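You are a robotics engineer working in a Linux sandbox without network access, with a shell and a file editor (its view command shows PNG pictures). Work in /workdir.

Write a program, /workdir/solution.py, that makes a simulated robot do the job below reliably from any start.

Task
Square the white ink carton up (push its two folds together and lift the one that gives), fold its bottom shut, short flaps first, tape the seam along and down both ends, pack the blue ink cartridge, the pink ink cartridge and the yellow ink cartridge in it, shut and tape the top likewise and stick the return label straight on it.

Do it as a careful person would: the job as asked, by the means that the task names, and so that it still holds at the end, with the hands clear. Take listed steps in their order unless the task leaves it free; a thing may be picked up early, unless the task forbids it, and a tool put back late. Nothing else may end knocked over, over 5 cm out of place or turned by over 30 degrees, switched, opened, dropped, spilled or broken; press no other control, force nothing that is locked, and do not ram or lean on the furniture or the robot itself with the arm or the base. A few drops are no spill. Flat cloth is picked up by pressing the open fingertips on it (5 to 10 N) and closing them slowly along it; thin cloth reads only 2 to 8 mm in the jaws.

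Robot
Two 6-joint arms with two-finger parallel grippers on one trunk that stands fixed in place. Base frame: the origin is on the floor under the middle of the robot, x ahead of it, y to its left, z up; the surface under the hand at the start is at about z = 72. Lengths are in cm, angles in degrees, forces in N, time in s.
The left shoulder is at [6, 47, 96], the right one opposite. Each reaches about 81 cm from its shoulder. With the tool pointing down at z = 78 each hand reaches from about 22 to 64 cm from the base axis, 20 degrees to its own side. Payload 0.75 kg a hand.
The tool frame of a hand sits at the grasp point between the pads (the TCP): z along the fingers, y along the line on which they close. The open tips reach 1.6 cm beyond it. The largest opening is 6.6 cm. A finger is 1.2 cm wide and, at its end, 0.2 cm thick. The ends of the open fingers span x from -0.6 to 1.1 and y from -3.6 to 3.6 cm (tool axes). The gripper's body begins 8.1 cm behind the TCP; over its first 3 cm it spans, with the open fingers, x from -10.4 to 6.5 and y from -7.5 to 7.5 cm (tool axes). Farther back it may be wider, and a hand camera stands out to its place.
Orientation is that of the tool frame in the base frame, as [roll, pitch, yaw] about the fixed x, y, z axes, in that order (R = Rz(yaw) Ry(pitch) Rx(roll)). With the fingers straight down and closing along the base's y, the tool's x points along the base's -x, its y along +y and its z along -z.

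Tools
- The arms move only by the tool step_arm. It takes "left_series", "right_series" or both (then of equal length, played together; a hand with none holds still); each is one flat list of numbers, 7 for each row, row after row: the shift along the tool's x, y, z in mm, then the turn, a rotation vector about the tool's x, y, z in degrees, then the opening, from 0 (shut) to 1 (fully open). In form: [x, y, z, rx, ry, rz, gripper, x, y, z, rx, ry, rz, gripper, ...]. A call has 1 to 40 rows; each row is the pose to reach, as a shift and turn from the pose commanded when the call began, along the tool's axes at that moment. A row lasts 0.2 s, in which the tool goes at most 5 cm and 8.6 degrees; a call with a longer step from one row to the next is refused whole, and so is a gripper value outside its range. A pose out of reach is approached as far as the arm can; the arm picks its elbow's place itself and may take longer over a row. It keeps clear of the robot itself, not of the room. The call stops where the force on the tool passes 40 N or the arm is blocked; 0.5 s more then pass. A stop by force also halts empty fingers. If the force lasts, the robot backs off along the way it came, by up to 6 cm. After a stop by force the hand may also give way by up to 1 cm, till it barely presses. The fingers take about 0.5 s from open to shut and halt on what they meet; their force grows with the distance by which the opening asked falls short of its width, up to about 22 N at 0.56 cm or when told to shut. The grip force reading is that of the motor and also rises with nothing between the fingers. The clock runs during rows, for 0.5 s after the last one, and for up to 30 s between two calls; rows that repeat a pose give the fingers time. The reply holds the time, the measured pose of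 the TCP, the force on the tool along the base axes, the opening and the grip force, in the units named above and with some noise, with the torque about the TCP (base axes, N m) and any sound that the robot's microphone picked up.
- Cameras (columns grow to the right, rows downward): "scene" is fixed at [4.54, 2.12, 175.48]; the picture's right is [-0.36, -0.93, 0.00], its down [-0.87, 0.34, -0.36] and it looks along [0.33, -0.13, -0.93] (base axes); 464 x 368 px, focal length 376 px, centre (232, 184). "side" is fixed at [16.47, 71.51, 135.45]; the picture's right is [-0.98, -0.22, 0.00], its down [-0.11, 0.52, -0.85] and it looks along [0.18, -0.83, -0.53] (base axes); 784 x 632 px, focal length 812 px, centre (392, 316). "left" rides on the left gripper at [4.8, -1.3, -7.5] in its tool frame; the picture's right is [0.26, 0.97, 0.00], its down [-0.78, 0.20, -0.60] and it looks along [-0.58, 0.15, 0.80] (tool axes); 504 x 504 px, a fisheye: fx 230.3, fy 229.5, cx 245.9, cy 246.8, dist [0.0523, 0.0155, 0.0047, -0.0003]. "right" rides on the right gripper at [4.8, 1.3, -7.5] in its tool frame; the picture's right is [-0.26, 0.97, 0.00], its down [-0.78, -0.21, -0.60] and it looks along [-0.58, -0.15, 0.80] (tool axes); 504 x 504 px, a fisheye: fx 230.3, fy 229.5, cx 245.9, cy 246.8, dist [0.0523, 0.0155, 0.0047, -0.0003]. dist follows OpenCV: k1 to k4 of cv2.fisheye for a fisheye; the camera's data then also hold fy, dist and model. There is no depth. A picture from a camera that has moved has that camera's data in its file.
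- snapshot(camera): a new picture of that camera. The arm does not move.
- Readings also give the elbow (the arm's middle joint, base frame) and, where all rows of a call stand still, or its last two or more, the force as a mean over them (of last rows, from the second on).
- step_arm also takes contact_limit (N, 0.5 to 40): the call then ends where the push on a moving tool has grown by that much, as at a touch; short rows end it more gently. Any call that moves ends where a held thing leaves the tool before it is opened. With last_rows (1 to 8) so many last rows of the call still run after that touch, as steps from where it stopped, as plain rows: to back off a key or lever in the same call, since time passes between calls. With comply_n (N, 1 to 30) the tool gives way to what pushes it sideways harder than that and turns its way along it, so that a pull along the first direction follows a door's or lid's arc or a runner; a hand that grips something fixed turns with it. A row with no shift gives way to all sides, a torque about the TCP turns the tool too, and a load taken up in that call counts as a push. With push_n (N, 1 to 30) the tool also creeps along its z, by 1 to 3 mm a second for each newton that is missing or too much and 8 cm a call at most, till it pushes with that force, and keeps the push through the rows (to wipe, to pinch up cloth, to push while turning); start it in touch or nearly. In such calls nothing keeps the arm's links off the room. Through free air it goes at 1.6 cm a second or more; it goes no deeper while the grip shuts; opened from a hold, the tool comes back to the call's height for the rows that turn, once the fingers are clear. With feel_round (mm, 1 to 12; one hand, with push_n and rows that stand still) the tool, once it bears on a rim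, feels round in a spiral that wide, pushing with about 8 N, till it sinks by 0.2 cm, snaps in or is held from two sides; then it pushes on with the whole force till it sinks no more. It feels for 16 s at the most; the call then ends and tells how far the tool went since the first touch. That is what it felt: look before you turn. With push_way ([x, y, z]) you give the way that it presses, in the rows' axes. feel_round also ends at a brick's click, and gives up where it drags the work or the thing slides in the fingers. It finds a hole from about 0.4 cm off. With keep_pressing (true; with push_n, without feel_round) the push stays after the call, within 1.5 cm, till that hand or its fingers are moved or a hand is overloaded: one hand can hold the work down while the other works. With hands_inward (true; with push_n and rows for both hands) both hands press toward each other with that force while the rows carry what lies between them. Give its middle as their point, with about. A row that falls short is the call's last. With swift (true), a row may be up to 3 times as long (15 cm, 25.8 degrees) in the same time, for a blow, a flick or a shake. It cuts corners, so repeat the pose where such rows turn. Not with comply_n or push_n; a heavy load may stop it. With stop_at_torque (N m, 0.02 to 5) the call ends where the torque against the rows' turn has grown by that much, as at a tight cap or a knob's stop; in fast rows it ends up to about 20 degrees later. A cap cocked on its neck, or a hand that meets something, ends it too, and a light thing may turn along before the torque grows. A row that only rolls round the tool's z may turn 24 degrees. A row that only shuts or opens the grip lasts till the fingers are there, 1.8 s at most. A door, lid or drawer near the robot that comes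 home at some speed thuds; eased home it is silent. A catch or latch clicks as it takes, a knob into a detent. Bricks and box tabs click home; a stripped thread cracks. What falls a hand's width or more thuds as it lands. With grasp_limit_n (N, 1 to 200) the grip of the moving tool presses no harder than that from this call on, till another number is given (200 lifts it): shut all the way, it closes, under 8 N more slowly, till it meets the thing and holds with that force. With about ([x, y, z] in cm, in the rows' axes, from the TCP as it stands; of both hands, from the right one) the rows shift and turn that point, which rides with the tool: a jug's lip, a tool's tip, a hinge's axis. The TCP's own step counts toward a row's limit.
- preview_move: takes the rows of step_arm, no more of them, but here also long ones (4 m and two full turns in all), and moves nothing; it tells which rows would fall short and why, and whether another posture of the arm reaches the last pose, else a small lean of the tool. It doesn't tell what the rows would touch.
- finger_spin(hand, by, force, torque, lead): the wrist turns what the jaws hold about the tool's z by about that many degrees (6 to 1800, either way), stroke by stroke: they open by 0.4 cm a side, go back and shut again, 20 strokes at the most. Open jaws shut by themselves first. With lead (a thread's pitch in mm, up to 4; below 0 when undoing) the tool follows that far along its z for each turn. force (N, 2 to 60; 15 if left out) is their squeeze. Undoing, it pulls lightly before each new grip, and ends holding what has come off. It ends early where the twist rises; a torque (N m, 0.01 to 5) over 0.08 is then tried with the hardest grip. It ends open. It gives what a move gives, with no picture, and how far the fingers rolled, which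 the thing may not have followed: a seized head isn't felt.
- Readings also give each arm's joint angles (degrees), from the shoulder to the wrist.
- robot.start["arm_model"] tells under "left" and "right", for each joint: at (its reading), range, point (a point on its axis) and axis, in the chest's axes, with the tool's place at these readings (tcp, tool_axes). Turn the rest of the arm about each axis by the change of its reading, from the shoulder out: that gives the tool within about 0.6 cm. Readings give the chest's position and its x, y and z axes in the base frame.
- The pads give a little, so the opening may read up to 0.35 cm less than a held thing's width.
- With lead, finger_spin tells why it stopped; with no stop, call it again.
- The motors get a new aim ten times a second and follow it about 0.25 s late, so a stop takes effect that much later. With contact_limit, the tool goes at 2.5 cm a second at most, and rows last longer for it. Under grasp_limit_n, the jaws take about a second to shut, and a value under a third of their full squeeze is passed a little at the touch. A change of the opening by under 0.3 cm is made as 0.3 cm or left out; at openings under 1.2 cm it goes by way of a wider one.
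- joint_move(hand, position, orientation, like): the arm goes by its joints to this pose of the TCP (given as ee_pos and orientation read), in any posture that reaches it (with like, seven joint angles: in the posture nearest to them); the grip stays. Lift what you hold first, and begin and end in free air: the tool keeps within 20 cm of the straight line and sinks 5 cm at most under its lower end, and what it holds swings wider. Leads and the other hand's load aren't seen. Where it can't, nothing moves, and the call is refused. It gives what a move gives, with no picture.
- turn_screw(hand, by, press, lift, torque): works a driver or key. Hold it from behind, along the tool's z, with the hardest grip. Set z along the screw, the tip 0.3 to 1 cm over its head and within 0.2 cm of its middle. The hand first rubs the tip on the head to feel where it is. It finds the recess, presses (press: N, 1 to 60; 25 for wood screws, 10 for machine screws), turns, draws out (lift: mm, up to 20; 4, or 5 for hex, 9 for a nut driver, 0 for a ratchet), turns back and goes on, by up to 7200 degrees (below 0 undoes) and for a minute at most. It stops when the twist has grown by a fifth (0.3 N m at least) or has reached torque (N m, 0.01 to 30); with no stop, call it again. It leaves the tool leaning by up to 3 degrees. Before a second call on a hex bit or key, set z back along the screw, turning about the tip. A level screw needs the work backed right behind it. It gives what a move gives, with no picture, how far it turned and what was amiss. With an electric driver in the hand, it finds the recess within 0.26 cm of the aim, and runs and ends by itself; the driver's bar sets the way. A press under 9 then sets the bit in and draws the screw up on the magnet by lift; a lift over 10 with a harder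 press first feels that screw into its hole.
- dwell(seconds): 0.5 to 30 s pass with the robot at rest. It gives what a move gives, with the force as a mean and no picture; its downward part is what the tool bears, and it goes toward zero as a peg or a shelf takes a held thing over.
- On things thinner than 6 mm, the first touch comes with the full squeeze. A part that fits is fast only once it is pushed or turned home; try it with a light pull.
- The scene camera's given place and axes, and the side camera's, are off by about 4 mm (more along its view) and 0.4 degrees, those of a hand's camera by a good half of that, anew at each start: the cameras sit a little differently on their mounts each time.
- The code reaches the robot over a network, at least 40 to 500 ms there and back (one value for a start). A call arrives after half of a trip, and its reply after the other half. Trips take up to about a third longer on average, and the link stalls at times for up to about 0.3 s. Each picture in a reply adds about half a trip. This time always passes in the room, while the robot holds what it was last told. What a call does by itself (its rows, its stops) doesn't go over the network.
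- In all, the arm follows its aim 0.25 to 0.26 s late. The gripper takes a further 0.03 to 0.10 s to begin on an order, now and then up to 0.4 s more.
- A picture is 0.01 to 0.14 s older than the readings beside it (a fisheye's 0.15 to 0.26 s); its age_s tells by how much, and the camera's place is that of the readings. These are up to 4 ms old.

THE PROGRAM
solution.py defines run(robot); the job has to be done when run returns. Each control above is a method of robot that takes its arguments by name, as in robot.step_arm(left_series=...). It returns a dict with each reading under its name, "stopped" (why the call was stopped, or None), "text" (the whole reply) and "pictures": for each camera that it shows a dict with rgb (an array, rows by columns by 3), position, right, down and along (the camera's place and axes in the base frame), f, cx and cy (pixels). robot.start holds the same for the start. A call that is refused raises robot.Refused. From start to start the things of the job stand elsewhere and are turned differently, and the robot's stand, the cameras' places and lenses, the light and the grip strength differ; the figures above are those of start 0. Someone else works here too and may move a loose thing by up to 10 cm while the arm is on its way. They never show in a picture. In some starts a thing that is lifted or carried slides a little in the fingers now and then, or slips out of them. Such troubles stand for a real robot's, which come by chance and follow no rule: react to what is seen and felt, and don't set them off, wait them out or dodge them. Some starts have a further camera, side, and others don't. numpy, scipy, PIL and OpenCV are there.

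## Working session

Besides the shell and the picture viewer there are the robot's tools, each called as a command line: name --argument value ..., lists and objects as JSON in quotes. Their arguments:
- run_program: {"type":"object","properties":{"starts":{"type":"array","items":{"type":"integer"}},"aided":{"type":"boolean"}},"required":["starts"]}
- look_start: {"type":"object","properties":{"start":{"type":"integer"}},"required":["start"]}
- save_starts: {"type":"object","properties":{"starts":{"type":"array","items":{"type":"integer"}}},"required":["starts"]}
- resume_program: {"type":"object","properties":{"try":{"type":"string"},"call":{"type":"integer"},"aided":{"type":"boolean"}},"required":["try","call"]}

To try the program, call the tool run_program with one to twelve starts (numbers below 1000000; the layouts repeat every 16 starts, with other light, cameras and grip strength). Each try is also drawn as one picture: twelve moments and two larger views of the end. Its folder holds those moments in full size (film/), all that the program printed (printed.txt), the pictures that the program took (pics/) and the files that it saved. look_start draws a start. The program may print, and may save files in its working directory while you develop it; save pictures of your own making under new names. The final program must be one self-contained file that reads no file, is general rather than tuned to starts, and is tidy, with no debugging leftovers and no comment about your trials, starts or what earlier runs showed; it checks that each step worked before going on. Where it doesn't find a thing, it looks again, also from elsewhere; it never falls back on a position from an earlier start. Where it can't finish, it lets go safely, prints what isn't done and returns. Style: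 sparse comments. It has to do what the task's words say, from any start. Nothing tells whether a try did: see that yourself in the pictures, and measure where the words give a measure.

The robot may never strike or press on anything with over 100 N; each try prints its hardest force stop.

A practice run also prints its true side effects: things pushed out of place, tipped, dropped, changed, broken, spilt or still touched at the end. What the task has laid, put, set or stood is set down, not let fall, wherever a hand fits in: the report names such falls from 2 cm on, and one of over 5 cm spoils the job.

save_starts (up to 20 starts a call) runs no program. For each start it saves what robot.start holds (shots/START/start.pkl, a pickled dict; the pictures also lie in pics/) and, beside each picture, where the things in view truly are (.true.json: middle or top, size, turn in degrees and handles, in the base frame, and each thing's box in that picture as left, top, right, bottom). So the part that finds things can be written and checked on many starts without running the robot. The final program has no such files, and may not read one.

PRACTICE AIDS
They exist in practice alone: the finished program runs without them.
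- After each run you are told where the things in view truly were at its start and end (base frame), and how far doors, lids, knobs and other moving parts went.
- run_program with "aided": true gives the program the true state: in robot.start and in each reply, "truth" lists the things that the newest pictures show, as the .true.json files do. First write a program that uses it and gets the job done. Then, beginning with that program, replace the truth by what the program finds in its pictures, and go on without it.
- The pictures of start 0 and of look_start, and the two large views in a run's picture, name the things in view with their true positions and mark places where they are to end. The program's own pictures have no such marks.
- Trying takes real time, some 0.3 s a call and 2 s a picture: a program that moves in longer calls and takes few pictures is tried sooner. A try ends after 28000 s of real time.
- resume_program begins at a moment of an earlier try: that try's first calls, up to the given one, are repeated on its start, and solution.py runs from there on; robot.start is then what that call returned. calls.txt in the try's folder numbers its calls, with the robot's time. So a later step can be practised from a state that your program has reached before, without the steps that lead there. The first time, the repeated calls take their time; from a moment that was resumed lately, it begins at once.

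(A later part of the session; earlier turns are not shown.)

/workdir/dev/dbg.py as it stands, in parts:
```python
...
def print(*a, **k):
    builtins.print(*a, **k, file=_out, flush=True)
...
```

```bash
cd /workdir; cat dev/lib.py dev/calib.py dev/find.py
```

```text
import collections
import itertools
import math
import re

import cv2
import numpy as np
from scipy.optimize import least_squares
from scipy.spatial.transform import Rotation

HANDS = ('left', 'right')
X, Y, Z = np.eye(3)
TABLE = 72.
TIP = np.array([0.35, 0, 1.6])


def unit(v):
    v = np.asarray(v, float)
    return v / np.linalg.norm(v)


def from_rotvec(v):
    return cv2.Rodrigues(np.radians(np.asarray(v, float)))[0]


def rot(axis, degrees):
    return from_rotvec(unit(axis) * degrees)


def rotvec(R):
    return Rotation.from_matrix(R).as_rotvec(degrees=True)


def pose(p=(0, 0, 0), R=np.eye(3)):
    T = np.eye(4)
    T[:3, :3], T[:3, 3] = R, p
    return T


def nudge(x):
    return pose(x[:3], from_rotvec(x[3:6]))


def inverse(T):
    return pose(-T[:3, :3].T @ T[:3, 3], T[:3, :3].T)


def apply(T, points):
    return np.asarray(points, float) @ T[:3, :3].T + T[:3, 3]


def shifted(T, d):
    return pose(T[:3, 3] + d, T[:3, :3])


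def aim(z, x):
    """Tool axes with the fingers along z and the tool's x as near to x as can be."""
    z = unit(z)
    x = unit(np.asarray(x, float) - z * np.dot(x, z))
    return np.column_stack([x, np.cross(z, x), z])


def blend(A, B, s):
    turn = rotvec(A[:3, :3].T @ B[:3, :3])
    return pose(A[:3, 3] + s * (B[:3, 3] - A[:3, 3]), A[:3, :3] @ from_rotvec(s * turn))


def gap(A, B):
    alike = ((A[:3, :3] * B[:3, :3]).sum() - 1) / 2
    return np.linalg.norm(A[:3, 3] - B[:3, 3]), math.degrees(math.acos(min(1, max(-1, alike))))


def sin(degrees):
    return math.sin(math.radians(degrees))


def cos(degrees):
    return math.cos(math.radians(degrees))


def heading(v):
    return math.degrees(math.atan2(v[1], v[0]))


def placed(x, y, z, yaw):
    return pose([x, y, z], rot(Z, yaw))


def wrap(degrees, period=360):
    return (degrees + period / 2) % period - period / 2


UPPER, FORE, HAND, CRANK = 30.59, 30.0, 19.97, 11.23
LIMITS = np.array([[-175, 175], [-104, 70], [2, 178], [-175, 175], [-105, 126], [-175, 175]], float)
TOOL_AT_ZERO = np.array([[0, 0, 1], [0, 1, 0], [-1, 0, 0]], float)
SHOULDER = {'left': np.array([6., 47, 96]), 'right': np.array([6., -47, 96])}
MIRROR = {'left': np.array([-1, 1, 1, -1, 1, -1]), 'right': np.ones(6)}


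def chain(hand, q):
    """The tool's pose, and each joint's point and axis."""
    R0 = rot(Z, q[0])
    s = SHOULDER[hand]
    elbow = s + R0 @ rot(Y, q[1] + CRANK) @ Z * UPPER
    R2 = R0 @ rot(Y, q[1] + q[2] - 90)
    wrist = elbow + R2 @ X * FORE
    R3 = R2 @ rot(X, q[3])
    R5 = R3 @ rot(Y, q[4]) @ rot(X, q[5])
    points = np.array([s, s, elbow, wrist, wrist, wrist])
    axes = np.array([Z, R0 @ Y, R0 @ Y, R2 @ X, R3 @ Y, R5 @ X])
    return pose(wrist + R5 @ X * HAND, R5 @ TOOL_AT_ZERO), points, axes


def postures(hand, T):
    """Joint angles for poses, with the wrist bent either way, and the reach to spare in cm."""
    w = T[..., :3, 3] - HAND * T[..., :3, 2] - SHOULDER[hand]
    waist, d = np.arctan2(w[..., 1], w[..., 0]), np.linalg.norm(w, axis=-1)
    rise, spare = np.arcsin(w[..., 2] / d), UPPER + FORE - d
    corner = lambda a, b: np.arccos(np.clip((a * a + d * d - b * b) / (2 * a * d), -1, 1))
    shoulder = math.pi / 2 - rise - corner(UPPER, FORE) - math.radians(CRANK)
    slope = corner(FORE, UPPER) - rise
    fore = Rotation.from_euler('ZY', np.column_stack([waist.ravel(), slope.ravel()])).as_matrix()
    M = fore.reshape(*d.shape, 3, 3).swapaxes(-1, -2) @ T[..., :3, :3] @ TOOL_AT_ZERO.T
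    q = np.degrees(np.stack([waist, shoulder, slope + math.pi / 2 - shoulder, np.arctan2(M[..., 1, 0], -M[..., 2, 0]),
                             np.arccos(np.clip(M[..., 0, 0], -1, 1)), np.arctan2(M[..., 0, 1], M[..., 0, 2])], -1))
    return np.stack([q, wrap(q * [1, 1, 1, 1, -1, 1] + [0, 0, 0, 180, 0, 180])]), spare


def solve_joints(hand, T, near):
    return min(near + wrap(postures(hand, T)[0] - near), key=lambda q: np.abs(q - near).sum())


class Camera:
    def __init__(self, picture):
        self.rgb = picture.get('rgb')
        axes = np.column_stack([picture['right'], picture['down'], picture['along']])
        self.T = pose(picture['position'], Rotation.from_matrix(axes).as_matrix())
        self.focal = np.array([picture['f'], picture.get('fy', picture['f'])])
        self.centre = np.array([picture['cx'], picture['cy']])
        self.dist = np.array(picture['dist']) if picture.get('model') == 'fisheye' else None

    def bent(self, angle):
        return angle * (1 + sum(k * angle**(2 * i + 2) for i, k in enumerate(self.dist)))

    def project(self, points):
        p = apply(inverse(self.T), points)
        if self.dist is None:
            return p[..., :2] / p[..., 2:] * self.focal + self.centre
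        r = np.maximum(np.linalg.norm(p[..., :2], axis=-1, keepdims=True), 1e-9)
        return p[..., :2] / r * self.bent(np.arctan2(r, p[..., 2:])) * self.focal + self.centre

    def rays(self, pixels):
        u = (np.asarray(pixels, float) - self.centre) / self.focal
        r = np.maximum(np.linalg.norm(u, axis=-1, keepdims=True), 1e-9)
        if self.dist is None:
            angle = np.arctan(r)
        else:
            table = np.linspace(0, 1.7, 400)
            angle = np.interp(r, self.bent(table), table)
        return np.concatenate([u / r * np.sin(angle), np.cos(angle)], -1) @ self.T[:3, :3].T

    def on_plane(self, pixels, point, normal=Z):
        d = self.rays(pixels)
        o = self.T[:3, 3]
        return o + d * (np.dot(np.asarray(point) - o, normal) / (d @ normal))[..., None]

    def sample(self, points, image=None):
        uv = self.project(points).astype(np.float32)
        return cv2.remap(self.rgb if image is None else image, uv[..., 0], uv[..., 1], cv2.INTER_LINEAR)


PARKED = {'left': np.array([12., -30, 112, 0, 85, 0]), 'right': np.array([-12., -30, 112, 0, 85, 0])}
SURVEY = [(-7, -15, 128, 0, 55, -100), (0, -5, 125, 45, 55, -90), (15, 5, 118, 55, 50, -20), (28, 2, 118, 30, 35, 40),
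          (36, 22, 71, 0, 92, 115), (42, 8, 100, 0, 55, 10), (48, 4, 118, -50, 50, 70), (22, -15, 128, -35, 60, 125)]
GRAIN_SCALE = 6
GRAIN_GRID = np.dstack(np.meshgrid(np.arange(16, 92, 1 / GRAIN_SCALE), np.arange(-76, 76, 1 / GRAIN_SCALE), TABLE, indexing='ij'))
FINGER_CORNERS = np.array([[0.9, -3.3, 1.6], [0.9, 3.3, 1.6]])


def blur(image, sigma):
    return cv2.GaussianBlur(image, (0, 0), sigma)


def is_wood(rgb):
    hue, saturation, value = cv2.split(cv2.cvtColor(rgb, cv2.COLOR_RGB2HSV))
    return (hue > 11) & (hue < 33) & (saturation > 75) & (value > 50)


def grain(camera):
    """The table's grain as seen from straight above, and where it is seen."""
    image = camera.sample(GRAIN_GRID)
    mask = cv2.morphologyEx(is_wood(image).astype(np.uint8), cv2.MORPH_CLOSE, np.ones((3, 3)))
    mask = cv2.erode(mask, np.ones((7, 7))).astype(np.float32)
    rays = camera.T[:3, 3] - GRAIN_GRID
    mask *= rays[..., 2] / (rays**2).sum(2) * camera.focal[0] > 2
    smooth = lambda a, sigma: blur(a * mask, sigma) / (blur(mask, sigma) + 1e-3)
    shade = np.log(image[..., :2].astype(np.float32).sum(2) + 20)
    bands = smooth(shade, 1) - smooth(shade, 6)
    return bands / np.sqrt(smooth(bands**2, 12) + 1e-5) * mask, mask


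def match_grain(view, chart, half, search):
    """Places in a view, the same places in the chart, and weights that are low along the grain."""
    found = []
    padded = np.pad(chart[0], search)
    for i in range(half, view[0].shape[0] - half, 20):
        for j in range(half, view[0].shape[1] - half, 20):
            patch = np.s_[i - half:i + half + 1, j - half:j + half + 1]
            if view[1][patch].mean() < 0.6 or chart[1][patch].mean() < 0.5:
                continue
            region = padded[i - half:i + half + 1 + 2 * search, j - half:j + half + 1 + 2 * search]
            scores = cv2.matchTemplate(region, view[0][patch], cv2.TM_CCORR_NORMED)
            _, top, _, (v, u) = cv2.minMaxLoc(scores)
            if top < 0.35 or min(u, v) == 0 or max(u, v) == 2 * search:
                continue
            n = scores[u - 1:u + 2, v - 1:v + 2]
            cross = (n[0, 0] + n[2, 2] - n[0, 2] - n[2, 0]) / 4
            curvature = -np.array([[n[0, 1] + n[2, 1] - 2 * top, cross], [cross, n[1, 0] + n[1, 2] - 2 * top]])
            sharp, axes = np.linalg.eigh(curvature)
            if sharp[0] > 1e-6:
                d = np.linalg.solve(curvature, [(n[2, 1] - n[0, 1]) / 2, (n[1, 2] - n[1, 0]) / 2]).clip(-1, 1)
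                d = np.append(d + [u - search, v - search], 0) / GRAIN_SCALE
                found.append((GRAIN_GRID[i, j], GRAIN_GRID[i, j] + d, (axes * (sharp / sharp[1])**0.75) @ axes.T * top))
    return [np.array(column) for column in zip(*found)]


def finger_corners(views):
    """The pixels of the open fingers' corners: they are what stays dark in all views."""
    bright = np.max([view.rgb.max(2) for view in views], 0).astype(np.float32)
    found = []
    for corner in FINGER_CORNERS:
        u, v = views[0].project(apply(views[0].T @ inverse(views[0].in_hand), corner)).round().astype(int)
        window = cv2.resize(bright[v - 25:v + 25, u - 25:u + 25], None, fx=4, fy=4)
        rows, columns = np.nonzero(window < np.percentile(window, [8, 60]).mean())
        k = np.argmax(-np.sign(corner[1]) * columns - 1.5 * rows)
        found.append((np.array([columns[k], rows[k]]) + 0.5) / 4 - 0.5 + [u - 25, v - 25])
    return np.array(found)


def fit_arms(scene, views):
    """Joint offsets, camera mounts and the scene camera's error that make all views of the grain agree."""
    scale = np.r_[[0.4] * 6, np.tile(np.r_[[1] * 3, [3] * 3, [0.25] * 6], 2)]
    corners = {hand: finger_corners([view for view in views if view.name == hand]) for hand in HANDS}
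    given = scene.T

    def place(u):
        x = u * scale
        arms = {hand: (p[:6], nudge(p[6:])) for hand, p in zip(HANDS, x[6:].reshape(2, 12))}
        scene.T = given @ nudge(x)
        for view in views:
            view.tool = chain(view.name, view.angles + arms[view.name][0])[0]
            view.T = view.tool @ arms[view.name][1] @ view.in_hand
        return arms

    def residuals(u):
        place(u)
        errors = [np.einsum('nij,nj->ni', weights, (view.on_plane(seen, Z * TABLE) - scene.on_plane(charted, Z * TABLE))[:, :2]).ravel() / spread
                  for view, seen, charted, weights in pairs]
        for hand in HANDS:
            view = next(view for view in views if view.name == hand)
            errors += [(view.project(apply(view.tool, FINGER_CORNERS)) - corners[hand]).ravel() / 3] * 12
        return np.concatenate(errors + [u / 2] * 4)

    u = np.zeros(len(scale))
    for half, search, spread in ((30, 40, 1.), (30, 18, 0.4), (22, 7, 0.25), (20, 3, 0.2)):
        chart, pairs = grain(scene), []
        for view in views:
            found = match_grain(grain(view), chart, half, search)
            if found:
                pairs.append((view, view.project(found[0]), scene.project(found[1]), found[2]))
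        u = least_squares(residuals, u, loss='cauchy', max_nfev=15).x
        arms = place(u)
    counts = {hand: sum(len(p[1]) for p in pairs if p[0].name == hand) for hand in HANDS}
    good = min(counts.values()) > 100 and np.median(np.abs(residuals(u))) * spread < 0.05
    print(counts, np.median(np.abs(residuals(u))) * spread, (u * scale)[:6], '\n', (u * scale)[6:].reshape(2, 12))
    place(u)
    return good, arms, inverse(given) @ scene.T


def calibrate(rig):
    rig.go(**PARKED, grip={'left': 1, 'right': 1}, speed=4, hold=1)
    scene, views = rig.picture('scene'), []
    for angles in SURVEY:
        rig.go(**{hand: angles * MIRROR[hand] for hand in HANDS}, speed=4, hold=1)
        views += [rig.picture(hand) for hand in HANDS]
    good, arms, rig.scene_fix = fit_arms(scene, views)
    for hand, arm in rig.arms.items():
        arm.offset, arm.mount = arms[hand]
        arm.aim = arm.aim + arm.offset
    return good


def brush(pixels):
    return cv2.getStructuringElement(cv2.MORPH_ELLIPSE, (2 * pixels + 1,) * 2)


def grown(mask, pixels):
    return cv2.dilate(np.uint8(mask), brush(pixels)) > 0


def closed(image, pixels):
    return cv2.morphologyEx(np.float32(image), cv2.MORPH_CLOSE, brush(pixels))


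def pixel_grid(camera):
    return np.dstack(np.indices(camera.rgb.shape[:2])[::-1])


def render(camera, solids, origin, size):
    """The joint silhouette of convex solids in a window of a picture."""
    fine = 4 if max(size) < 200 else 2
    mask = np.zeros(size[::-1] * fine, np.uint8)
    for solid in solids:
        pixels = (camera.project(solid) - origin + 0.5) * fine - 0.5
        cv2.fillConvexPoly(mask, cv2.convexHull(np.int32(pixels.clip(-9999, 9999) * 16)), 255, shift=4)
    return blur(cv2.resize(mask, size, interpolation=cv2.INTER_AREA).astype(np.float32) / 255, 0.6)


def search(camera, seen, known, solids, x, reach):
    """Slides a guess (x, y and further numbers) to where its silhouette best covers what is seen."""
    middle = np.vstack(solids(x)).mean(0)
    pixel = camera.project(middle)
    half = int(np.abs(camera.project(np.vstack(solids(x))) - pixel).max()) + 7
    sigma = max(1.5, half / 20)
    shape = blur(render(camera, solids(x), pixel - half, np.full(2, 2 * half + 1)), sigma)
    slid = lambda image, kernel: cv2.filter2D(image, -1, kernel, borderType=cv2.BORDER_CONSTANT)
    near = render(camera, [disc(*middle[:2], reach, middle[2])], 0, np.array(seen.shape[::-1])) > 0.5
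    _, score, _, best = cv2.minMaxLoc(2 * slid(blur(seen * known, sigma), shape) - slid(known, shape**2), np.uint8(near))
    return score, x + np.r_[(camera.on_plane(best, middle) - middle)[:2], 0 * x[2:]]


def settle(camera, seen, known, solids, start, spread):
    """Adjusts the numbers that place some solids till these cover what is seen; gives the area explained and its share."""
    x = start
    for sigma in (3, 1.5, 0.7):
        pixels = camera.project(np.vstack(solids(x)))
        low, high = np.int32(np.clip([pixels.min(0) - 3 * sigma - 6, pixels.max(0) + 3 * sigma + 6], 0, seen.shape[::-1]))
        if min(high - low) < 8:
            return 0, 0, x
        window, stride = np.s_[low[1]:high[1], low[0]:high[0]], math.ceil(sigma)
        shape = lambda x: render(camera, solids(x), low, high - low)
        errors = lambda x: np.r_[stride * blur((shape(x) - seen[window]) * known[window], sigma)[::stride, ::stride].ravel(), (x - start) / spread]
        travel = [np.abs(camera.project(np.vstack(solids(x + step))) - pixels).max() for step in np.diag(spread)]
        steps, error = np.diag(spread * sigma / np.maximum(travel, sigma)), errors(x)
        for _ in range(8):
            slopes = np.column_stack([errors(x + step) - errors(x - step) for step in steps]) / 2
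            move = np.linalg.lstsq(slopes, -error, rcond=None)[0]
            trials = [x + part * move @ steps for part in (0, 0.4, 1, 2)]
            last, (error, x) = error @ error, min(zip(map(errors, trials), trials), key=lambda pair: pair[0] @ pair[0])
            if error @ error > 0.998 * last:
                break
    covered = shape(x)
    explained = (known[window] * covered * (2 * seen[window] - covered)).sum()
    return explained, explained / ((known[window] * covered**2).sum() + 0.05 * covered.sum() + 1), x


def from_above(camera):
    """A fisheye's picture as that of a plain camera which looks straight down."""
    plain = Camera({'position': camera.T[:3, 3], 'right': -Y, 'down': -X, 'along': -Z, 'f': 110, 'cx': 220, 'cy': 220, 'rgb': np.zeros((440, 440))})
    places = plain.on_plane(pixel_grid(plain), TABLE * Z)
    plain.name, plain.rgb = camera.name, camera.sample(places, blur(camera.rgb, 0.8))
    return plain, plain.rays(pixel_grid(plain)) @ camera.T[:3, 2] > cos(59)


WOOD = np.array([0.77, 0.58, 0.29])


class View:
    """A picture's pixels, sorted by colour; the table's wood tells what white is."""

    def __init__(self, camera):
        self.camera, self.valid = (camera, True) if camera.dist is None else from_above(camera)
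        rgb, self.rays = self.camera.rgb, self.camera.rays(pixel_grid(self.camera))
        white = np.median(camera.rgb[is_wood(camera.rgb)], 0) / WOOD
        r, g, b = cv2.split(blur(np.float32(rgb / np.where(rgb > 250, rgb.clip(1), white)), 0.5))
        hue, warmth = np.degrees(np.arctan2(3**0.5 * (g - b), 2 * r - g - b)), (r - b) / (r + b + 0.06) / 0.43
        self.bright = np.maximum(r, g).clip(b)
        strong = ramp((self.bright - np.minimum(r, g).clip(None, b)) / (self.bright + 0.1), 0.2, 0.4)
        near = lambda angle, width: strong * ramp(width - np.abs(wrap(hue - angle)), -3, 3)
        burnt = (rgb[..., 0] > 240) & (warmth < 1.1)
        self.tints = {'blue': near(205, 40), 'pink': near(335, 27), 'yellow': near(65 - 12 * (warmth - 1).clip(0), 21) * ~burnt}
        self.pale = 1 - ramp(warmth, 0.2, 0.8)

    def pixels(self, length):
        return round(length * self.camera.focal[0] / (self.camera.T[2, 3] - TABLE - 4))

    def past(self, boxes, margin=0.):
        """The pixels that look past some boxes."""
        clear = np.ones(self.pale.shape, bool)
        for frame, half in boxes:
            origin, rays = apply(inverse(frame), self.camera.T[:3, 3]), self.rays @ frame[:3, :3] + 1e-9
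            a, b = (-half - margin - origin) / rays, (half + margin - origin) / rays
            clear &= np.minimum(a, b).max(-1).clip(0) >= np.maximum(a, b).min(-1)
        return clear

    def free(self, rig, boxes):
        """The pixels in which the table, or a thing on it, is hidden neither by some boxes nor by an arm."""
        arms = [box for arm in rig.arms.values() for box in arm.boxes()]
        hidden = grown(~self.past(arms, 1.5) & (self.pale > 0.4) & (self.bright < 0.6), 2)
        return self.valid & ~self.past([rig.table]) & self.past(boxes, 0.5) & ~hidden

    def locate(self, seen, known, solids, starts, spread, reach):
        """The best fit from some starts; that from the first is kept if it does about as well."""
        evidence, starts = (self.camera, np.float32(seen), np.float32(known), solids), np.array(starts, float)
        ranked = sorted((search(*evidence, x, reach) for x in starts), key=lambda pair: -pair[0])
        fits = [settle(*evidence, x, np.array(spread, float)) for x in (starts[0], *[x for _, x in ranked[:3]])]
        return max(fits, key=lambda fit: fit[0] * (1.04 if fit is fits[0] else 1))


def see_table(view):
    bare = ~grown((view.pale > 0.05) | (view.bright < 0.5), 2)
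    low, high = np.percentile(view.camera.on_plane(pixel_grid(view.camera)[bare], TABLE * Z), [0.2, 99.8], 0)
    return span(low - 0.01 * Z, high)
```

```bash
cd /workdir; ls runs/078_start0 | grep -v "^p[0-9]" | grep -v pkl | head -100; ls runs/078_start0/film; grep -n "" runs/078_start0/out.txt | sed -n '/#### 3/,$p' | head -90 | cut -c1-200
```

```text
035drawn_scene.png
045pinned_left.png
045pinned_scene.png
045pinned_side.png
050touch_scene.png
052a24_scene.png
052a24_side.png
055a95_scene.png
055a95_side.png
064astride_scene.png
064astride_side.png
068pinched_scene.png
068pinched_side.png
071hang_scene.png
071hang_side.png
074down_scene.png
085astride_scene.png
115pinched_scene.png
121folded_scene.png
121folded_side.png
127creased_scene.png
127creased_side.png
136folded_scene.png
136folded_side.png
143creased_scene.png
143creased_side.png
148sprung_scene.png
155pinched_scene.png
159folded_scene.png
159folded_side.png
162pressed_scene.png
168folded_scene.png
168folded_side.png
172shut_scene.png
172shut_side.png
190pinched_scene.png
194folded_scene.png
194folded_side.png
197pressed_scene.png
203folded_scene.png
203folded_side.png
207shut_scene.png
207shut_side.png
224held_scene.png
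224held_side.png
356leg_scene.png
356leg_side.png
366taped_scene.png
366taped_side.png
379held_scene.png
379held_side.png
505leg_scene.png
505leg_side.png
515taped_scene.png
515taped_side.png
528held_scene.png
528held_side.png
676leg_scene.png
676leg_side.png
686taped_scene.png
686taped_side.png
calls.txt
film
film.png
out.txt
pics
printed.txt
replies.txt
solution.py
00_0s.png
01_127s.png
02_305s.png
03_385s.png
04_496s.png
05_571s.png
06_750s.png
07_879s.png
08_1100s.png
09_1152s.png
10_1350s.png
11_1408s.png
111:#### 3 tape its bottom
112:find q0.93 carton 40.6,-5.7,128.2,87.6,88,61,92,52 err 0.3,-0.2,0.2,-2.4,nan,nan,nan,nan | off 0.0,0.0,0.0 
113:  bare 0.8324349
114:  choose steer [-1.  1. 40.  0.] 0.6
115:confirm q0.93 carton 40.6,-5.7,128.2,87.6,88,62,92,52 err 0.2,-0.0,0.2,-1.0,-9,8,1,1 | off 0.0,-0.0,0.0 scene
116:217steered l 38.3,2.2,86.7 lag -0.1,-0.1,0.2 F -3,5,-1 | r 45.8,-20.2,86.8 lag 0.1,0.1,0.1 F 2,-2,-1 |  C=[37.0, -14.8, 84.7]/-38/90 bb=53 bt=1 fb=51 ft=1 lb=97 LW=87 rb=91
117:ck round 218 t 549 real 829
118:find q0.93 carton 42.2,-8.9,142.4,85.7,95,53,92,52 err 0.4,-0.2,0.4,-4.3,nan,nan,nan,0 | off 0.2,0.1,-0.6 
119:  bare 0.6653207
120:confirm q0.88 carton 42.3,-8.8,141.8,87.0,95,54,92,55 err 0.3,0.2,-0.2,-0.4,-2,0,1,3 | off 0.1,0.1,-0.6 scene
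121:224held l 38.4,-6.3,90.3 lag -0.2,0.4,-0.2 F 1,0,12 | r 29.5,-52.3,107.4 lag 0.4,0.3,0.6 F 1,0,-0 |  C=[37.1, -14.7, 84.6]/-38/90 bb=90 bt=2 fb=90 lb=97 LW=87 rb=91
122:  choose gun_path [-10   0] 2.3
123:confirm q0.92 gun 55.3,-53.0,-2.0 err 0.1,-0.1,-0.0 | off -0.1,-0.4,-1.0 right
124:hold [-18.58  -0.   -47.2    0.57  -0.11   0.22] 2.19
125:ck gun 232 t 590 real 897
126:  roller seen [-0.15  0.05] 0.23977526
127:  -13.7,-4.0,-15.0 p[0, 0] seen -13.7,-0.1,-3.8 -15  0.5 true -13.8,-0.1,-4.0 -15  1.7 lead -0.0,0.1,-0.1 dr -48 []
128:  -12.5,-4.0,-15.0 p[6, 0] seen -12.3,0.0,-4.2 -14  0.8 true -12.3,-0.1,-4.4 -14  1.7 lead -0.0,0.1,0.1 dr -48 []
129:  -12.5,-4.0,-15.0 p[8, 0] seen -12.4,0.2,-4.5 -13  1.5 true -12.6,-0.1,-4.7 -12  1.9 lead -0.0,-0.1,0.5 dr -47 []
130:  -12.5,-4.0,-15.0 p[10, 0] seen -12.4,0.3,-3.9 -11  2.3 true -12.5,0.0,-4.2 -11  3.1 lead -0.0,-0.3,0.4 dr -47 ['rip']
131:  -12.5,-0.8,-15.0 p[11, 2] seen -12.5,1.4,-0.3 -10  5.5 true -12.5,0.4,-0.4 -10  5.0 lead -0.0,-1.4,0.0 dr -43 ['rip']
132:  -12.5,-0.8,-15.0 p[11, 2] seen -12.6,1.1,-1.2 -10  4.9 true -12.4,-0.3,-1.4 -10  3.6 lead -0.0,-2.3,0.4 dr -41 ['rip', 'rip']
133:  -12.5,-0.8,-15.0 p[11, 2] seen -12.6,0.6,-0.9 -10  3.7 true -12.6,-0.7,-0.9 -10  2.8 lead -0.0,-2.5,0.4 dr -40 ['rip', 'rip']
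134:  -12.7,2.0,-12.0 p[0, 0] seen -14.8,0.5,1.6  -6  1.7 true -14.8,-0.5,1.6  -6  0.9 lead 1.6,-2.5,0.7 dr -40 []
135:  -12.7,2.0,-12.0 p[0, 0] seen -12.9,0.2,1.8  -6  1.6 true -12.8,-0.8,1.9  -6  0.5 lead 1.8,-2.5,0.9 dr -40 []
136:  -10.6,2.0,-8.0 p[0, 0] seen -11.0,0.4,2.1  -2  1.7 true -10.9,-0.5,2.0  -2  1.1 lead 2.0,-2.5,0.8 dr -40 []
137:  -10.6,1.2,-8.0 p[2, -8] seen -9.6,0.7,1.2  -4  3.1 true -9.7,-0.0,1.2  -3  2.8 lead 1.3,-2.5,0.8 dr -39 ['rip']
138:  -10.6,1.2,-8.0 p[2, -8] seen -8.6,0.8,1.3  -9  4.1 true -8.5,0.8,1.3  -9  5.0 lead -0.3,-2.5,0.8 dr -38 ['rip', 'rip']
139:  -10.6,1.2,-8.0 p[2, -8] seen -10.1,0.9,1.3  -9  2.5 true -10.2,0.8,1.2  -9  3.3 lead -0.7,-2.5,0.8 dr -38 ['rip', 'rip']
140:  -8.0,1.2,-4.4 p[2, -8] seen -8.1,1.0,1.3  -6  3.1 true -8.2,1.1,1.2  -5  4.2 lead -0.6,-2.5,0.8 dr -38 ['rip', 'rip']
141:  -8.0,1.2,-4.4 p[2, -8] seen -7.8,1.1,1.2  -6  2.4 true -7.8,1.1,1.2  -6  3.2 lead -0.8,-2.5,0.8 dr -37 ['rip', 'rip']
142:  -8.0,1.2,-4.4 p[2, -8] seen -7.8,1.1,1.2  -6  2.4 true -7.8,1.1,1.1  -6  3.2 lead -0.9,-2.5,0.8 dr -38 ['rip', 'rip']
143:  -5.3,1.2,0.4 p[2, -8] seen -5.4,1.1,1.2  -1  2.7 true -5.5,1.2,1.2  -1  3.9 lead -0.8,-2.5,0.8 dr -37 ['rip']
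144:  -5.3,1.2,0.4 p[2, -8] seen -5.3,1.0,1.2  -1  2.2 true -5.3,1.1,1.2  -1  3.4 lead -0.8,-2.5,0.8 dr -38 ['rip']
145:  -5.3,1.2,0.4 p[2, -8] seen -5.3,1.0,1.2  -1  2.1 true -5.2,1.4,1.3  -1  4.4 lead -0.8,-2.5,0.8 dr -38 ['rip']
146:  -2.7,1.2,5.1 p[2, -8] seen -2.6,1.1,1.3   3  2.8 true -2.6,1.4,1.2   4  4.4 lead -1.0,-2.5,0.8 dr -37 []
147:  -2.7,1.2,5.1 p[2, -8] seen -2.6,1.1,1.2   3  2.7 true -2.6,1.4,1.2   4  4.4 lead -1.1,-2.5,0.8 dr -37 []
148:  -2.7,1.2,5.1 p[2, -8] seen -2.7,1.1,1.2   3  2.3 true -2.6,1.4,1.2   3  3.9 lead -1.1,-2.5,0.8 dr -37 []
149:  -0.1,1.2,9.8 p[2, -8] seen -0.5,1.1,1.2   8  2.4 true -0.4,1.3,1.2   9  3.6 lead -0.8,-2.5,0.8 dr -37 []
150:  -0.1,1.2,9.8 p[2, -8] seen -0.2,1.1,1.2   8  2.3 true -0.1,1.2,1.2   9  3.6 lead -0.7,-2.5,0.8 dr -37 []
151:  -0.1,1.2,9.8 p[2, -8] seen -0.1,1.1,1.2   9  2.2 true -0.0,1.3,1.2   9  3.6 lead -0.7,-2.5,0.8 dr -37 []
152:  2.5,1.2,14.5 p[2, -10] seen 2.6,1.3,1.2  13  2.2 true 2.8,1.8,1.2  13  4.2 lead -0.7,-2.5,0.8 dr -37 []
153:  2.5,1.2,14.5 p[2, -10] seen 2.6,1.3,1.2  13  2.1 true 2.7,1.7,1.2  13  4.2 lead -0.8,-2.5,0.8 dr -37 []
154:  2.5,1.2,14.5 p[2, -10] seen 2.6,1.3,1.2  13  2.3 true 2.7,1.7,1.2  13  4.2 lead -0.9,-2.5,0.8 dr -37 []
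155:  5.2,1.2,19.3 p[2, -12] seen 4.1,1.7,1.3  20  4.3 true 4.1,1.7,1.2  21  5.1 lead -0.0,-2.5,0.8 dr -35 ['snap']
156:  5.2,1.2,19.3 p[2, -12] seen 4.9,1.7,1.2  21  2.0 true 4.9,1.7,1.2  21  2.9 lead 0.2,-2.5,0.8 dr -35 ['snap']
157:  5.2,1.2,19.3 p[2, -12] seen 4.9,1.6,1.2  21  1.9 true 5.0,1.9,1.2  21  3.4 lead 0.4,-2.5,0.8 dr -36 ['snap']
158:  7.8,1.2,24.0 p[2, -12] seen 7.3,1.8,1.2  28  2.8 true 7.2,2.0,1.2  28  4.3 lead 0.8,-2.5,0.8 dr -35 ['snap']
159:  7.8,1.2,24.0 p[2, -12] seen 7.4,1.9,1.2  28  2.6 true 7.4,2.1,1.2  29  3.9 lead 1.0,-2.5,0.8 dr -35 ['snap']
160:  7.8,1.2,24.0 p[2, -12] seen 8.1,1.9,1.2  28  2.6 true 8.0,2.0,1.1  28  3.8 lead 0.8,-2.5,0.8 dr -34 ['snap']
161:  10.4,1.2,28.0 p[2, -12] seen 10.4,2.6,1.2  32  4.4 true 10.2,2.2,1.2  33  4.2 lead 0.8,-2.5,0.8 dr -33 ['snap']
162:  10.4,1.2,28.0 p[2, -12] seen 10.8,3.0,1.1  31  3.5 true 10.2,2.2,1.2  33  2.5 lead 0.5,-2.5,0.8 dr -31 ['snap']
163:  10.4,1.2,28.0 p[2, -12] seen 10.5,2.6,1.2  31  1.3 true 10.2,2.4,1.1  32  1.9 lead 0.4,-2.5,0.8 dr -32 ['snap']
164:  13.1,1.0,56.0 p[0, 0] seen 12.9,1.2,1.9  57 -2.9 true 13.1,1.7,1.8  57 -0.8 lead 0.6,-2.5,0.1 dr -36 ['snap']
165:  13.1,1.0,56.0 p[0, 0] seen 13.0,1.0,1.1  57 -3.1 true 13.2,1.5,1.0  57 -0.8 lead 0.7,-2.5,0.0 dr -36 ['snap']
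166:  13.1,1.0,56.0 p[0, 0] seen 13.1,1.1,1.0  57 -2.8 true 13.2,1.3,0.9  57 -1.6 lead 0.7,-2.5,0.0 dr -36 ['snap']
167:  13.4,-1.9,56.0 p[0, 0] seen 13.4,1.0,-1.8  57 -2.8 true 13.6,1.3,-2.0  57 -1.3 lead 0.7,-2.5,-0.1 dr -36 ['snap']
168:  13.4,-1.9,56.0 p[0, 0] seen 13.5,1.0,-1.8  57 -2.7 true 13.6,1.3,-2.0  57 -1.3 lead 0.6,-2.5,-0.1 dr -36 ['snap']
169:  13.4,-1.9,56.0 p[0, 0] seen 13.4,1.1,-2.0  57 -2.5 true 13.5,1.4,-2.1  57 -1.3 lead 0.7,-2.5,-0.1 dr -35 ['snap']
170:  12.5,-1.9,56.0 p[-6, 0] seen 12.9,1.3,-3.1  52 -1.0 true 13.1,1.9,-3.3  52  0.7 lead 0.7,-2.5,0.9 dr -34 ['snap']
171:  12.5,-1.9,56.0 p[-6, 0] seen 12.9,1.2,-2.6  53 -1.0 true 13.1,2.1,-2.7  52  1.5 lead 0.7,-2.5,1.5 dr -35 ['snap']
172:  12.5,-1.9,56.0 p[-6, 0] seen 12.9,1.3,-2.0  52 -0.6 true 12.9,2.4,-2.0  53  2.0 lead 0.7,-2.5,1.6 dr -34 ['snap']
173:  12.5,-1.9,56.0 p[-8, 0] seen 12.9,1.3,-1.9  52 -0.6 true 13.0,2.2,-1.9  52  1.5 lead 0.7,-2.5,1.6 dr -35 ['snap']
174:  12.5,-1.9,56.0 p[-8, 0] seen 12.9,1.3,-1.8  52 -0.7 true 13.2,2.2,-2.0  51  1.9 lead 0.7,-2.5,1.5 dr -35 ['snap']
175:  12.5,-1.9,56.0 p[-8, 0] seen 12.9,1.2,-1.9  51 -0.6 true 13.2,2.2,-2.0  51  1.8 lead 0.7,-2.5,1.5 dr -35 ['snap']
176:  12.5,-1.9,56.0 p[-10, 0] seen 12.9,1.2,-1.8  51 -0.7 true 13.2,2.5,-2.1  51  2.6 lead 0.7,-2.5,1.4 dr -35 ['snap']
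177:  12.5,-1.9,56.0 p[-10, 0] seen 12.9,1.2,-1.8  51 -0.9 true 13.1,2.5,-1.9  51  2.7 lead 0.7,-2.5,1.4 dr -35 ['snap']
178:  12.5,-1.9,56.0 p[-10, 0] seen 13.0,1.3,-1.9  51 -0.3 true 13.1,2.5,-1.9  51  2.7 lead 0.7,-2.5,1.4 dr -34 ['snap']
179:  12.5,-1.9,56.0 p[-12, 0] seen 13.0,1.2,-1.9  51 -0.3 true 13.0,2.4,-1.9  51  2.7 lead 0.7,-2.5,1.4 dr -34 ['snap']
180:  12.5,-1.9,56.0 p[-12, 0] seen 13.0,1.3,-2.0  50 -0.0 true 13.2,2.4,-2.0  51  2.7 lead 0.7,-2.5,1.4 dr -34 ['snap']
181:  12.5,-1.9,56.0 p[-12, 0] seen 13.0,1.3,-2.0  50  0.1 true 13.2,2.5,-2.0  50  3.0 lead 0.7,-2.5,1.5 dr -34 ['snap']
182:  12.5,-5.1,56.0 p[-13, -2] seen 13.1,1.3,-5.7  49  0.4 true 13.3,3.0,-5.8  49  4.7 lead 0.7,-2.5,2.0 dr -34 ['snap']
183:  12.5,-5.1,56.0 p[-13, -2] seen 13.1,1.6,-5.7  48  1.1 true 5.6,3.6,7.2  69  5.4 lead 0.7,-2.5,2.5 dr -33 ['snap']
184:  12.5,-5.1,56.0 p[-13, -2] seen 13.2,1.8,-5.6  47  1.8 true 5.4,3.7,7.2  69  5.8 lead 0.7,-2.5,2.5 dr -33 ['snap']
185:356leg l 42.5,-2.2,90.0 lag -0.1,0.2,0.1 F 0,-2,14 | r 23.7,6.5,99.4 lag -1.7,0.7,0.6 F -4,4,-6 |  C=[37.2, -14.7, 84.6]/-38/90 bb=90 bt=2 fb=90 lb=97 LW=88 rb=91
186:  12.5,-5.1,42.0 p[-6, 0] seen 13.6,1.5,-4.4  36  0.8 true 13.7,3.0,-4.3  36  4.2 lead 0.7,-2.5,1.9 dr -33 ['snap']
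187:  12.5,-5.1,42.0 p[-6, 0] seen 13.6,1.2,-4.5  35  0.0 true 13.7,3.0,-4.4  36  4.6 lead 0.7,-2.5,1.5 dr -33 ['snap']
188:  12.5,-5.1,42.0 p[-6, 0] seen 13.4,1.1,-5.0  36 -0.1 true 13.7,2.8,-5.0  36  4.1 lead 0.7,-2.5,1.3 dr -33 ['snap']
189:366taped l 42.6,-2.2,98.6 lag -0.2,0.2,0.3 F 4,-3,0 | r 21.9,7.0,112.8 lag 0.4,-0.1,0.2 F -0,2,-4 |  C=[37.1, -14.4, 84.6]/-37/90 bb=90 bt=2 fb=90 lb=97 LW=88 rb=91
190:  choose gun_path [-10   0] 2.4
191:ck round 373 t 822 real 1431
192:find q0.93 carton 42.0,-8.5,143.1,87.7,90,90,90,90 err 0.3,-0.2,0.1,-2.3,nan,nan,nan,nan | off -0.1,0.5,0.7 
193:  bare 0.78199404
194:confirm q0.85 carton 42.1,-8.3,142.3,89.3,90,90,90,90 err 0.1,0.2,-0.7,1.8,-7,-0,-1,-0 | off 0.0,0.2,-0.8 scene
195:379held l 38.0,-5.6,90.3 lag 0.0,0.1,-0.2 F 1,-0,12 | r 30.0,-52.5,107.7 lag -0.1,0.5,0.3 F 1,-0,1 |  C=[37.1, -14.4, 84.7]/-37/90 bb=90 bt=2 fb=90 lb=97 LW=88 rb=91
196:  choose gun_path [-4  0] 1.4
197:confirm q0.93 gun 57.1,-49.0,8.5 err 0.2,-0.1,-0.5 | off 0.1,-0.3,-0.6 right
198:hold [-18.6   -0.03 -47.99   0.73  -0.44   0.23] 2.19
199:ck gun 387 t 865 real 1504
200:  roller seen [-1.52  0.33] 0.24050634
```

```bash
cd /workdir; cat runs/078_start0/printed.txt | tail -40 | cut -c1-600; ls runs/078_start0/pics | head; sed -n 1,30p runs/078_start0/calls.txt | cut -c1-200
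```

```text
000_left.json
000_left.png
000_right.json
000_right.png
000_scene.json
000_scene.png
000_side.json
000_side.png
002_scene.json
002_scene.png
1 3.9 s step_arm
2 4.2 s snapshot
3 9.1 s step_arm
4 9.3 s snapshot
5 9.7 s snapshot
6 12.8 s step_arm
7 13.1 s snapshot
8 13.5 s snapshot
9 17.2 s step_arm
10 17.4 s snapshot
11 17.8 s snapshot
12 20.3 s step_arm
13 20.6 s snapshot
14 20.9 s snapshot
15 24.5 s step_arm
16 24.7 s snapshot
17 25.1 s snapshot
18 30.4 s step_arm
19 30.7 s snapshot
20 31.1 s snapshot
21 33.8 s step_arm
22 34.0 s snapshot
23 34.4 s snapshot
24 38.9 s step_arm
25 39.2 s snapshot
26 39.5 s snapshot
27 53.7 s step_arm
28 54.0 s snapshot
29 59.4 s step_arm
30 59.6 s snapshot
```

View /workdir/runs/078_start0/356leg_side.png

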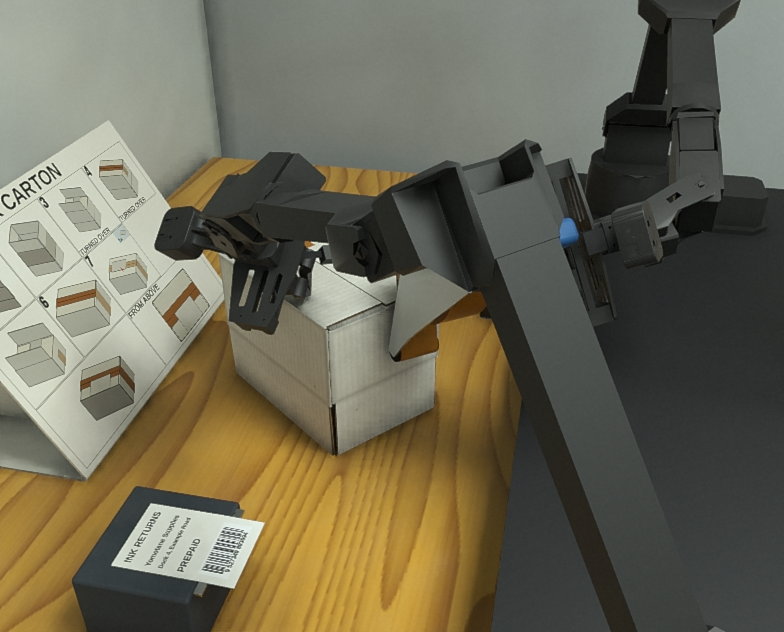

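```bash
cd /workdir; cat dev/crop.py dev/sheet.py; ls runs/078_start0/p2[3-9]*png runs/078_start0/p3[0-5]*png | xargs -n1 basename | tr '\n' ' '; python3 - <<'E'
import cv2, numpy as np
d='/workdir/runs/078_start0/'
import glob
fs=sorted(glob.glob(d+'p2[3-9]?_right.png')+glob.glob(d+'p3[0-5]?_right.png'))
pick=[fs[i] for i in (3,7,14,22,33,50)]
print(pick)
ims=[cv2.imread(f) for f in pick]
cv2.imwrite('/tmp/a.png',np.vstack([np.hstack(ims[:3]),np.hstack(ims[3:])]))
E
```

```text
import sys,os,cv2,numpy as np
# crop.py out cols x0 y0 x1 y1 scale files
out,cols=sys.argv[1],int(sys.argv[2]); x0,y0,x1,y1=map(int,sys.argv[3:7]); s=float(sys.argv[7]); ims=[]
for f in sys.argv[8:]:
    im=cv2.resize(cv2.imread(f)[y0:y1,x0:x1],None,fx=s,fy=s,interpolation=cv2.INTER_CUBIC)
    cv2.putText(im,os.path.basename(f)[:-4],(3,14),0,0.5,(0,255,255),1); ims.append(im)
ims+=[ims[0]*0]*(-len(ims)%cols)
cv2.imwrite(out,np.vstack([np.hstack(ims[i:i+cols]) for i in range(0,len(ims),cols)]))
import sys,glob,os,cv2,numpy as np
# usage: sheet.py out cols scale files...
out,cols,h=sys.argv[1],int(sys.argv[2]),int(sys.argv[3])
fs=sys.argv[4:]
ims=[]
for f in fs:
    im=cv2.imread(f); s=h/im.shape[0]
    im=cv2.resize(im,None,fx=s,fy=s,interpolation=cv2.INTER_CUBIC if s>1 else cv2.INTER_AREA)
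    cv2.putText(im,os.path.basename(f)[:-4],(3,14),0,0.5,(0,255,255),1)
    ims.append(im)
w=max(i.shape[1] for i in ims); hh=max(i.shape[0] for i in ims)
rows=(len(ims)+cols-1)//cols
W=np.zeros((rows*hh,cols*w,3),np.uint8)
for k,i in enumerate(ims): W[k//cols*hh:k//cols*hh+i.shape[0],k%cols*w:k%cols*w+i.shape[1]]=i
cv2.imwrite(out,W)
p232_right.png p233_right.png p236_right.png p237_scene.png p239_right.png p241_right.png p243_right.png p245_right.png p247_right.png p249_right.png p251_right.png p253_right.png p255_right.png p257_right.png p259_right.png p261_right.png p263_right.png p265_right.png p267_right.png p269_right.png p271_right.png p273_right.png p275_right.png p277_right.png p279_right.png p281_right.png p286_right.png p288_right.png p290_right.png p292_right.png p294_right.png p296_right.png p298_right.png p300_right.png p302_right.png p304_right.png p306_right.png p308_right.png p310_right.png p312_right.png p314_right.png p316_right.png p318_right.png p320_right.png p322_right.png p324_right.png p326_right.png p328_right.png p330_right.png p332_right.png p334_right.png p336_right.png p338_right.png p340_right.png p342_right.png p344_right.png p346_right.png p348_right.png p350_right.png p352_right.png p354_right.png p356_right.png ['/workdir/runs/078_start0/p239_right.png', '/workdir/runs/078_start0/p247_right.png', '/workdir/runs/078_start0/p261_right.png', '/workdir/runs/078_start0/p277_right.png', '/workdir/runs/078_start0/p302_right.png', '/workdir/runs/078_start0/p336_right.png']
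```

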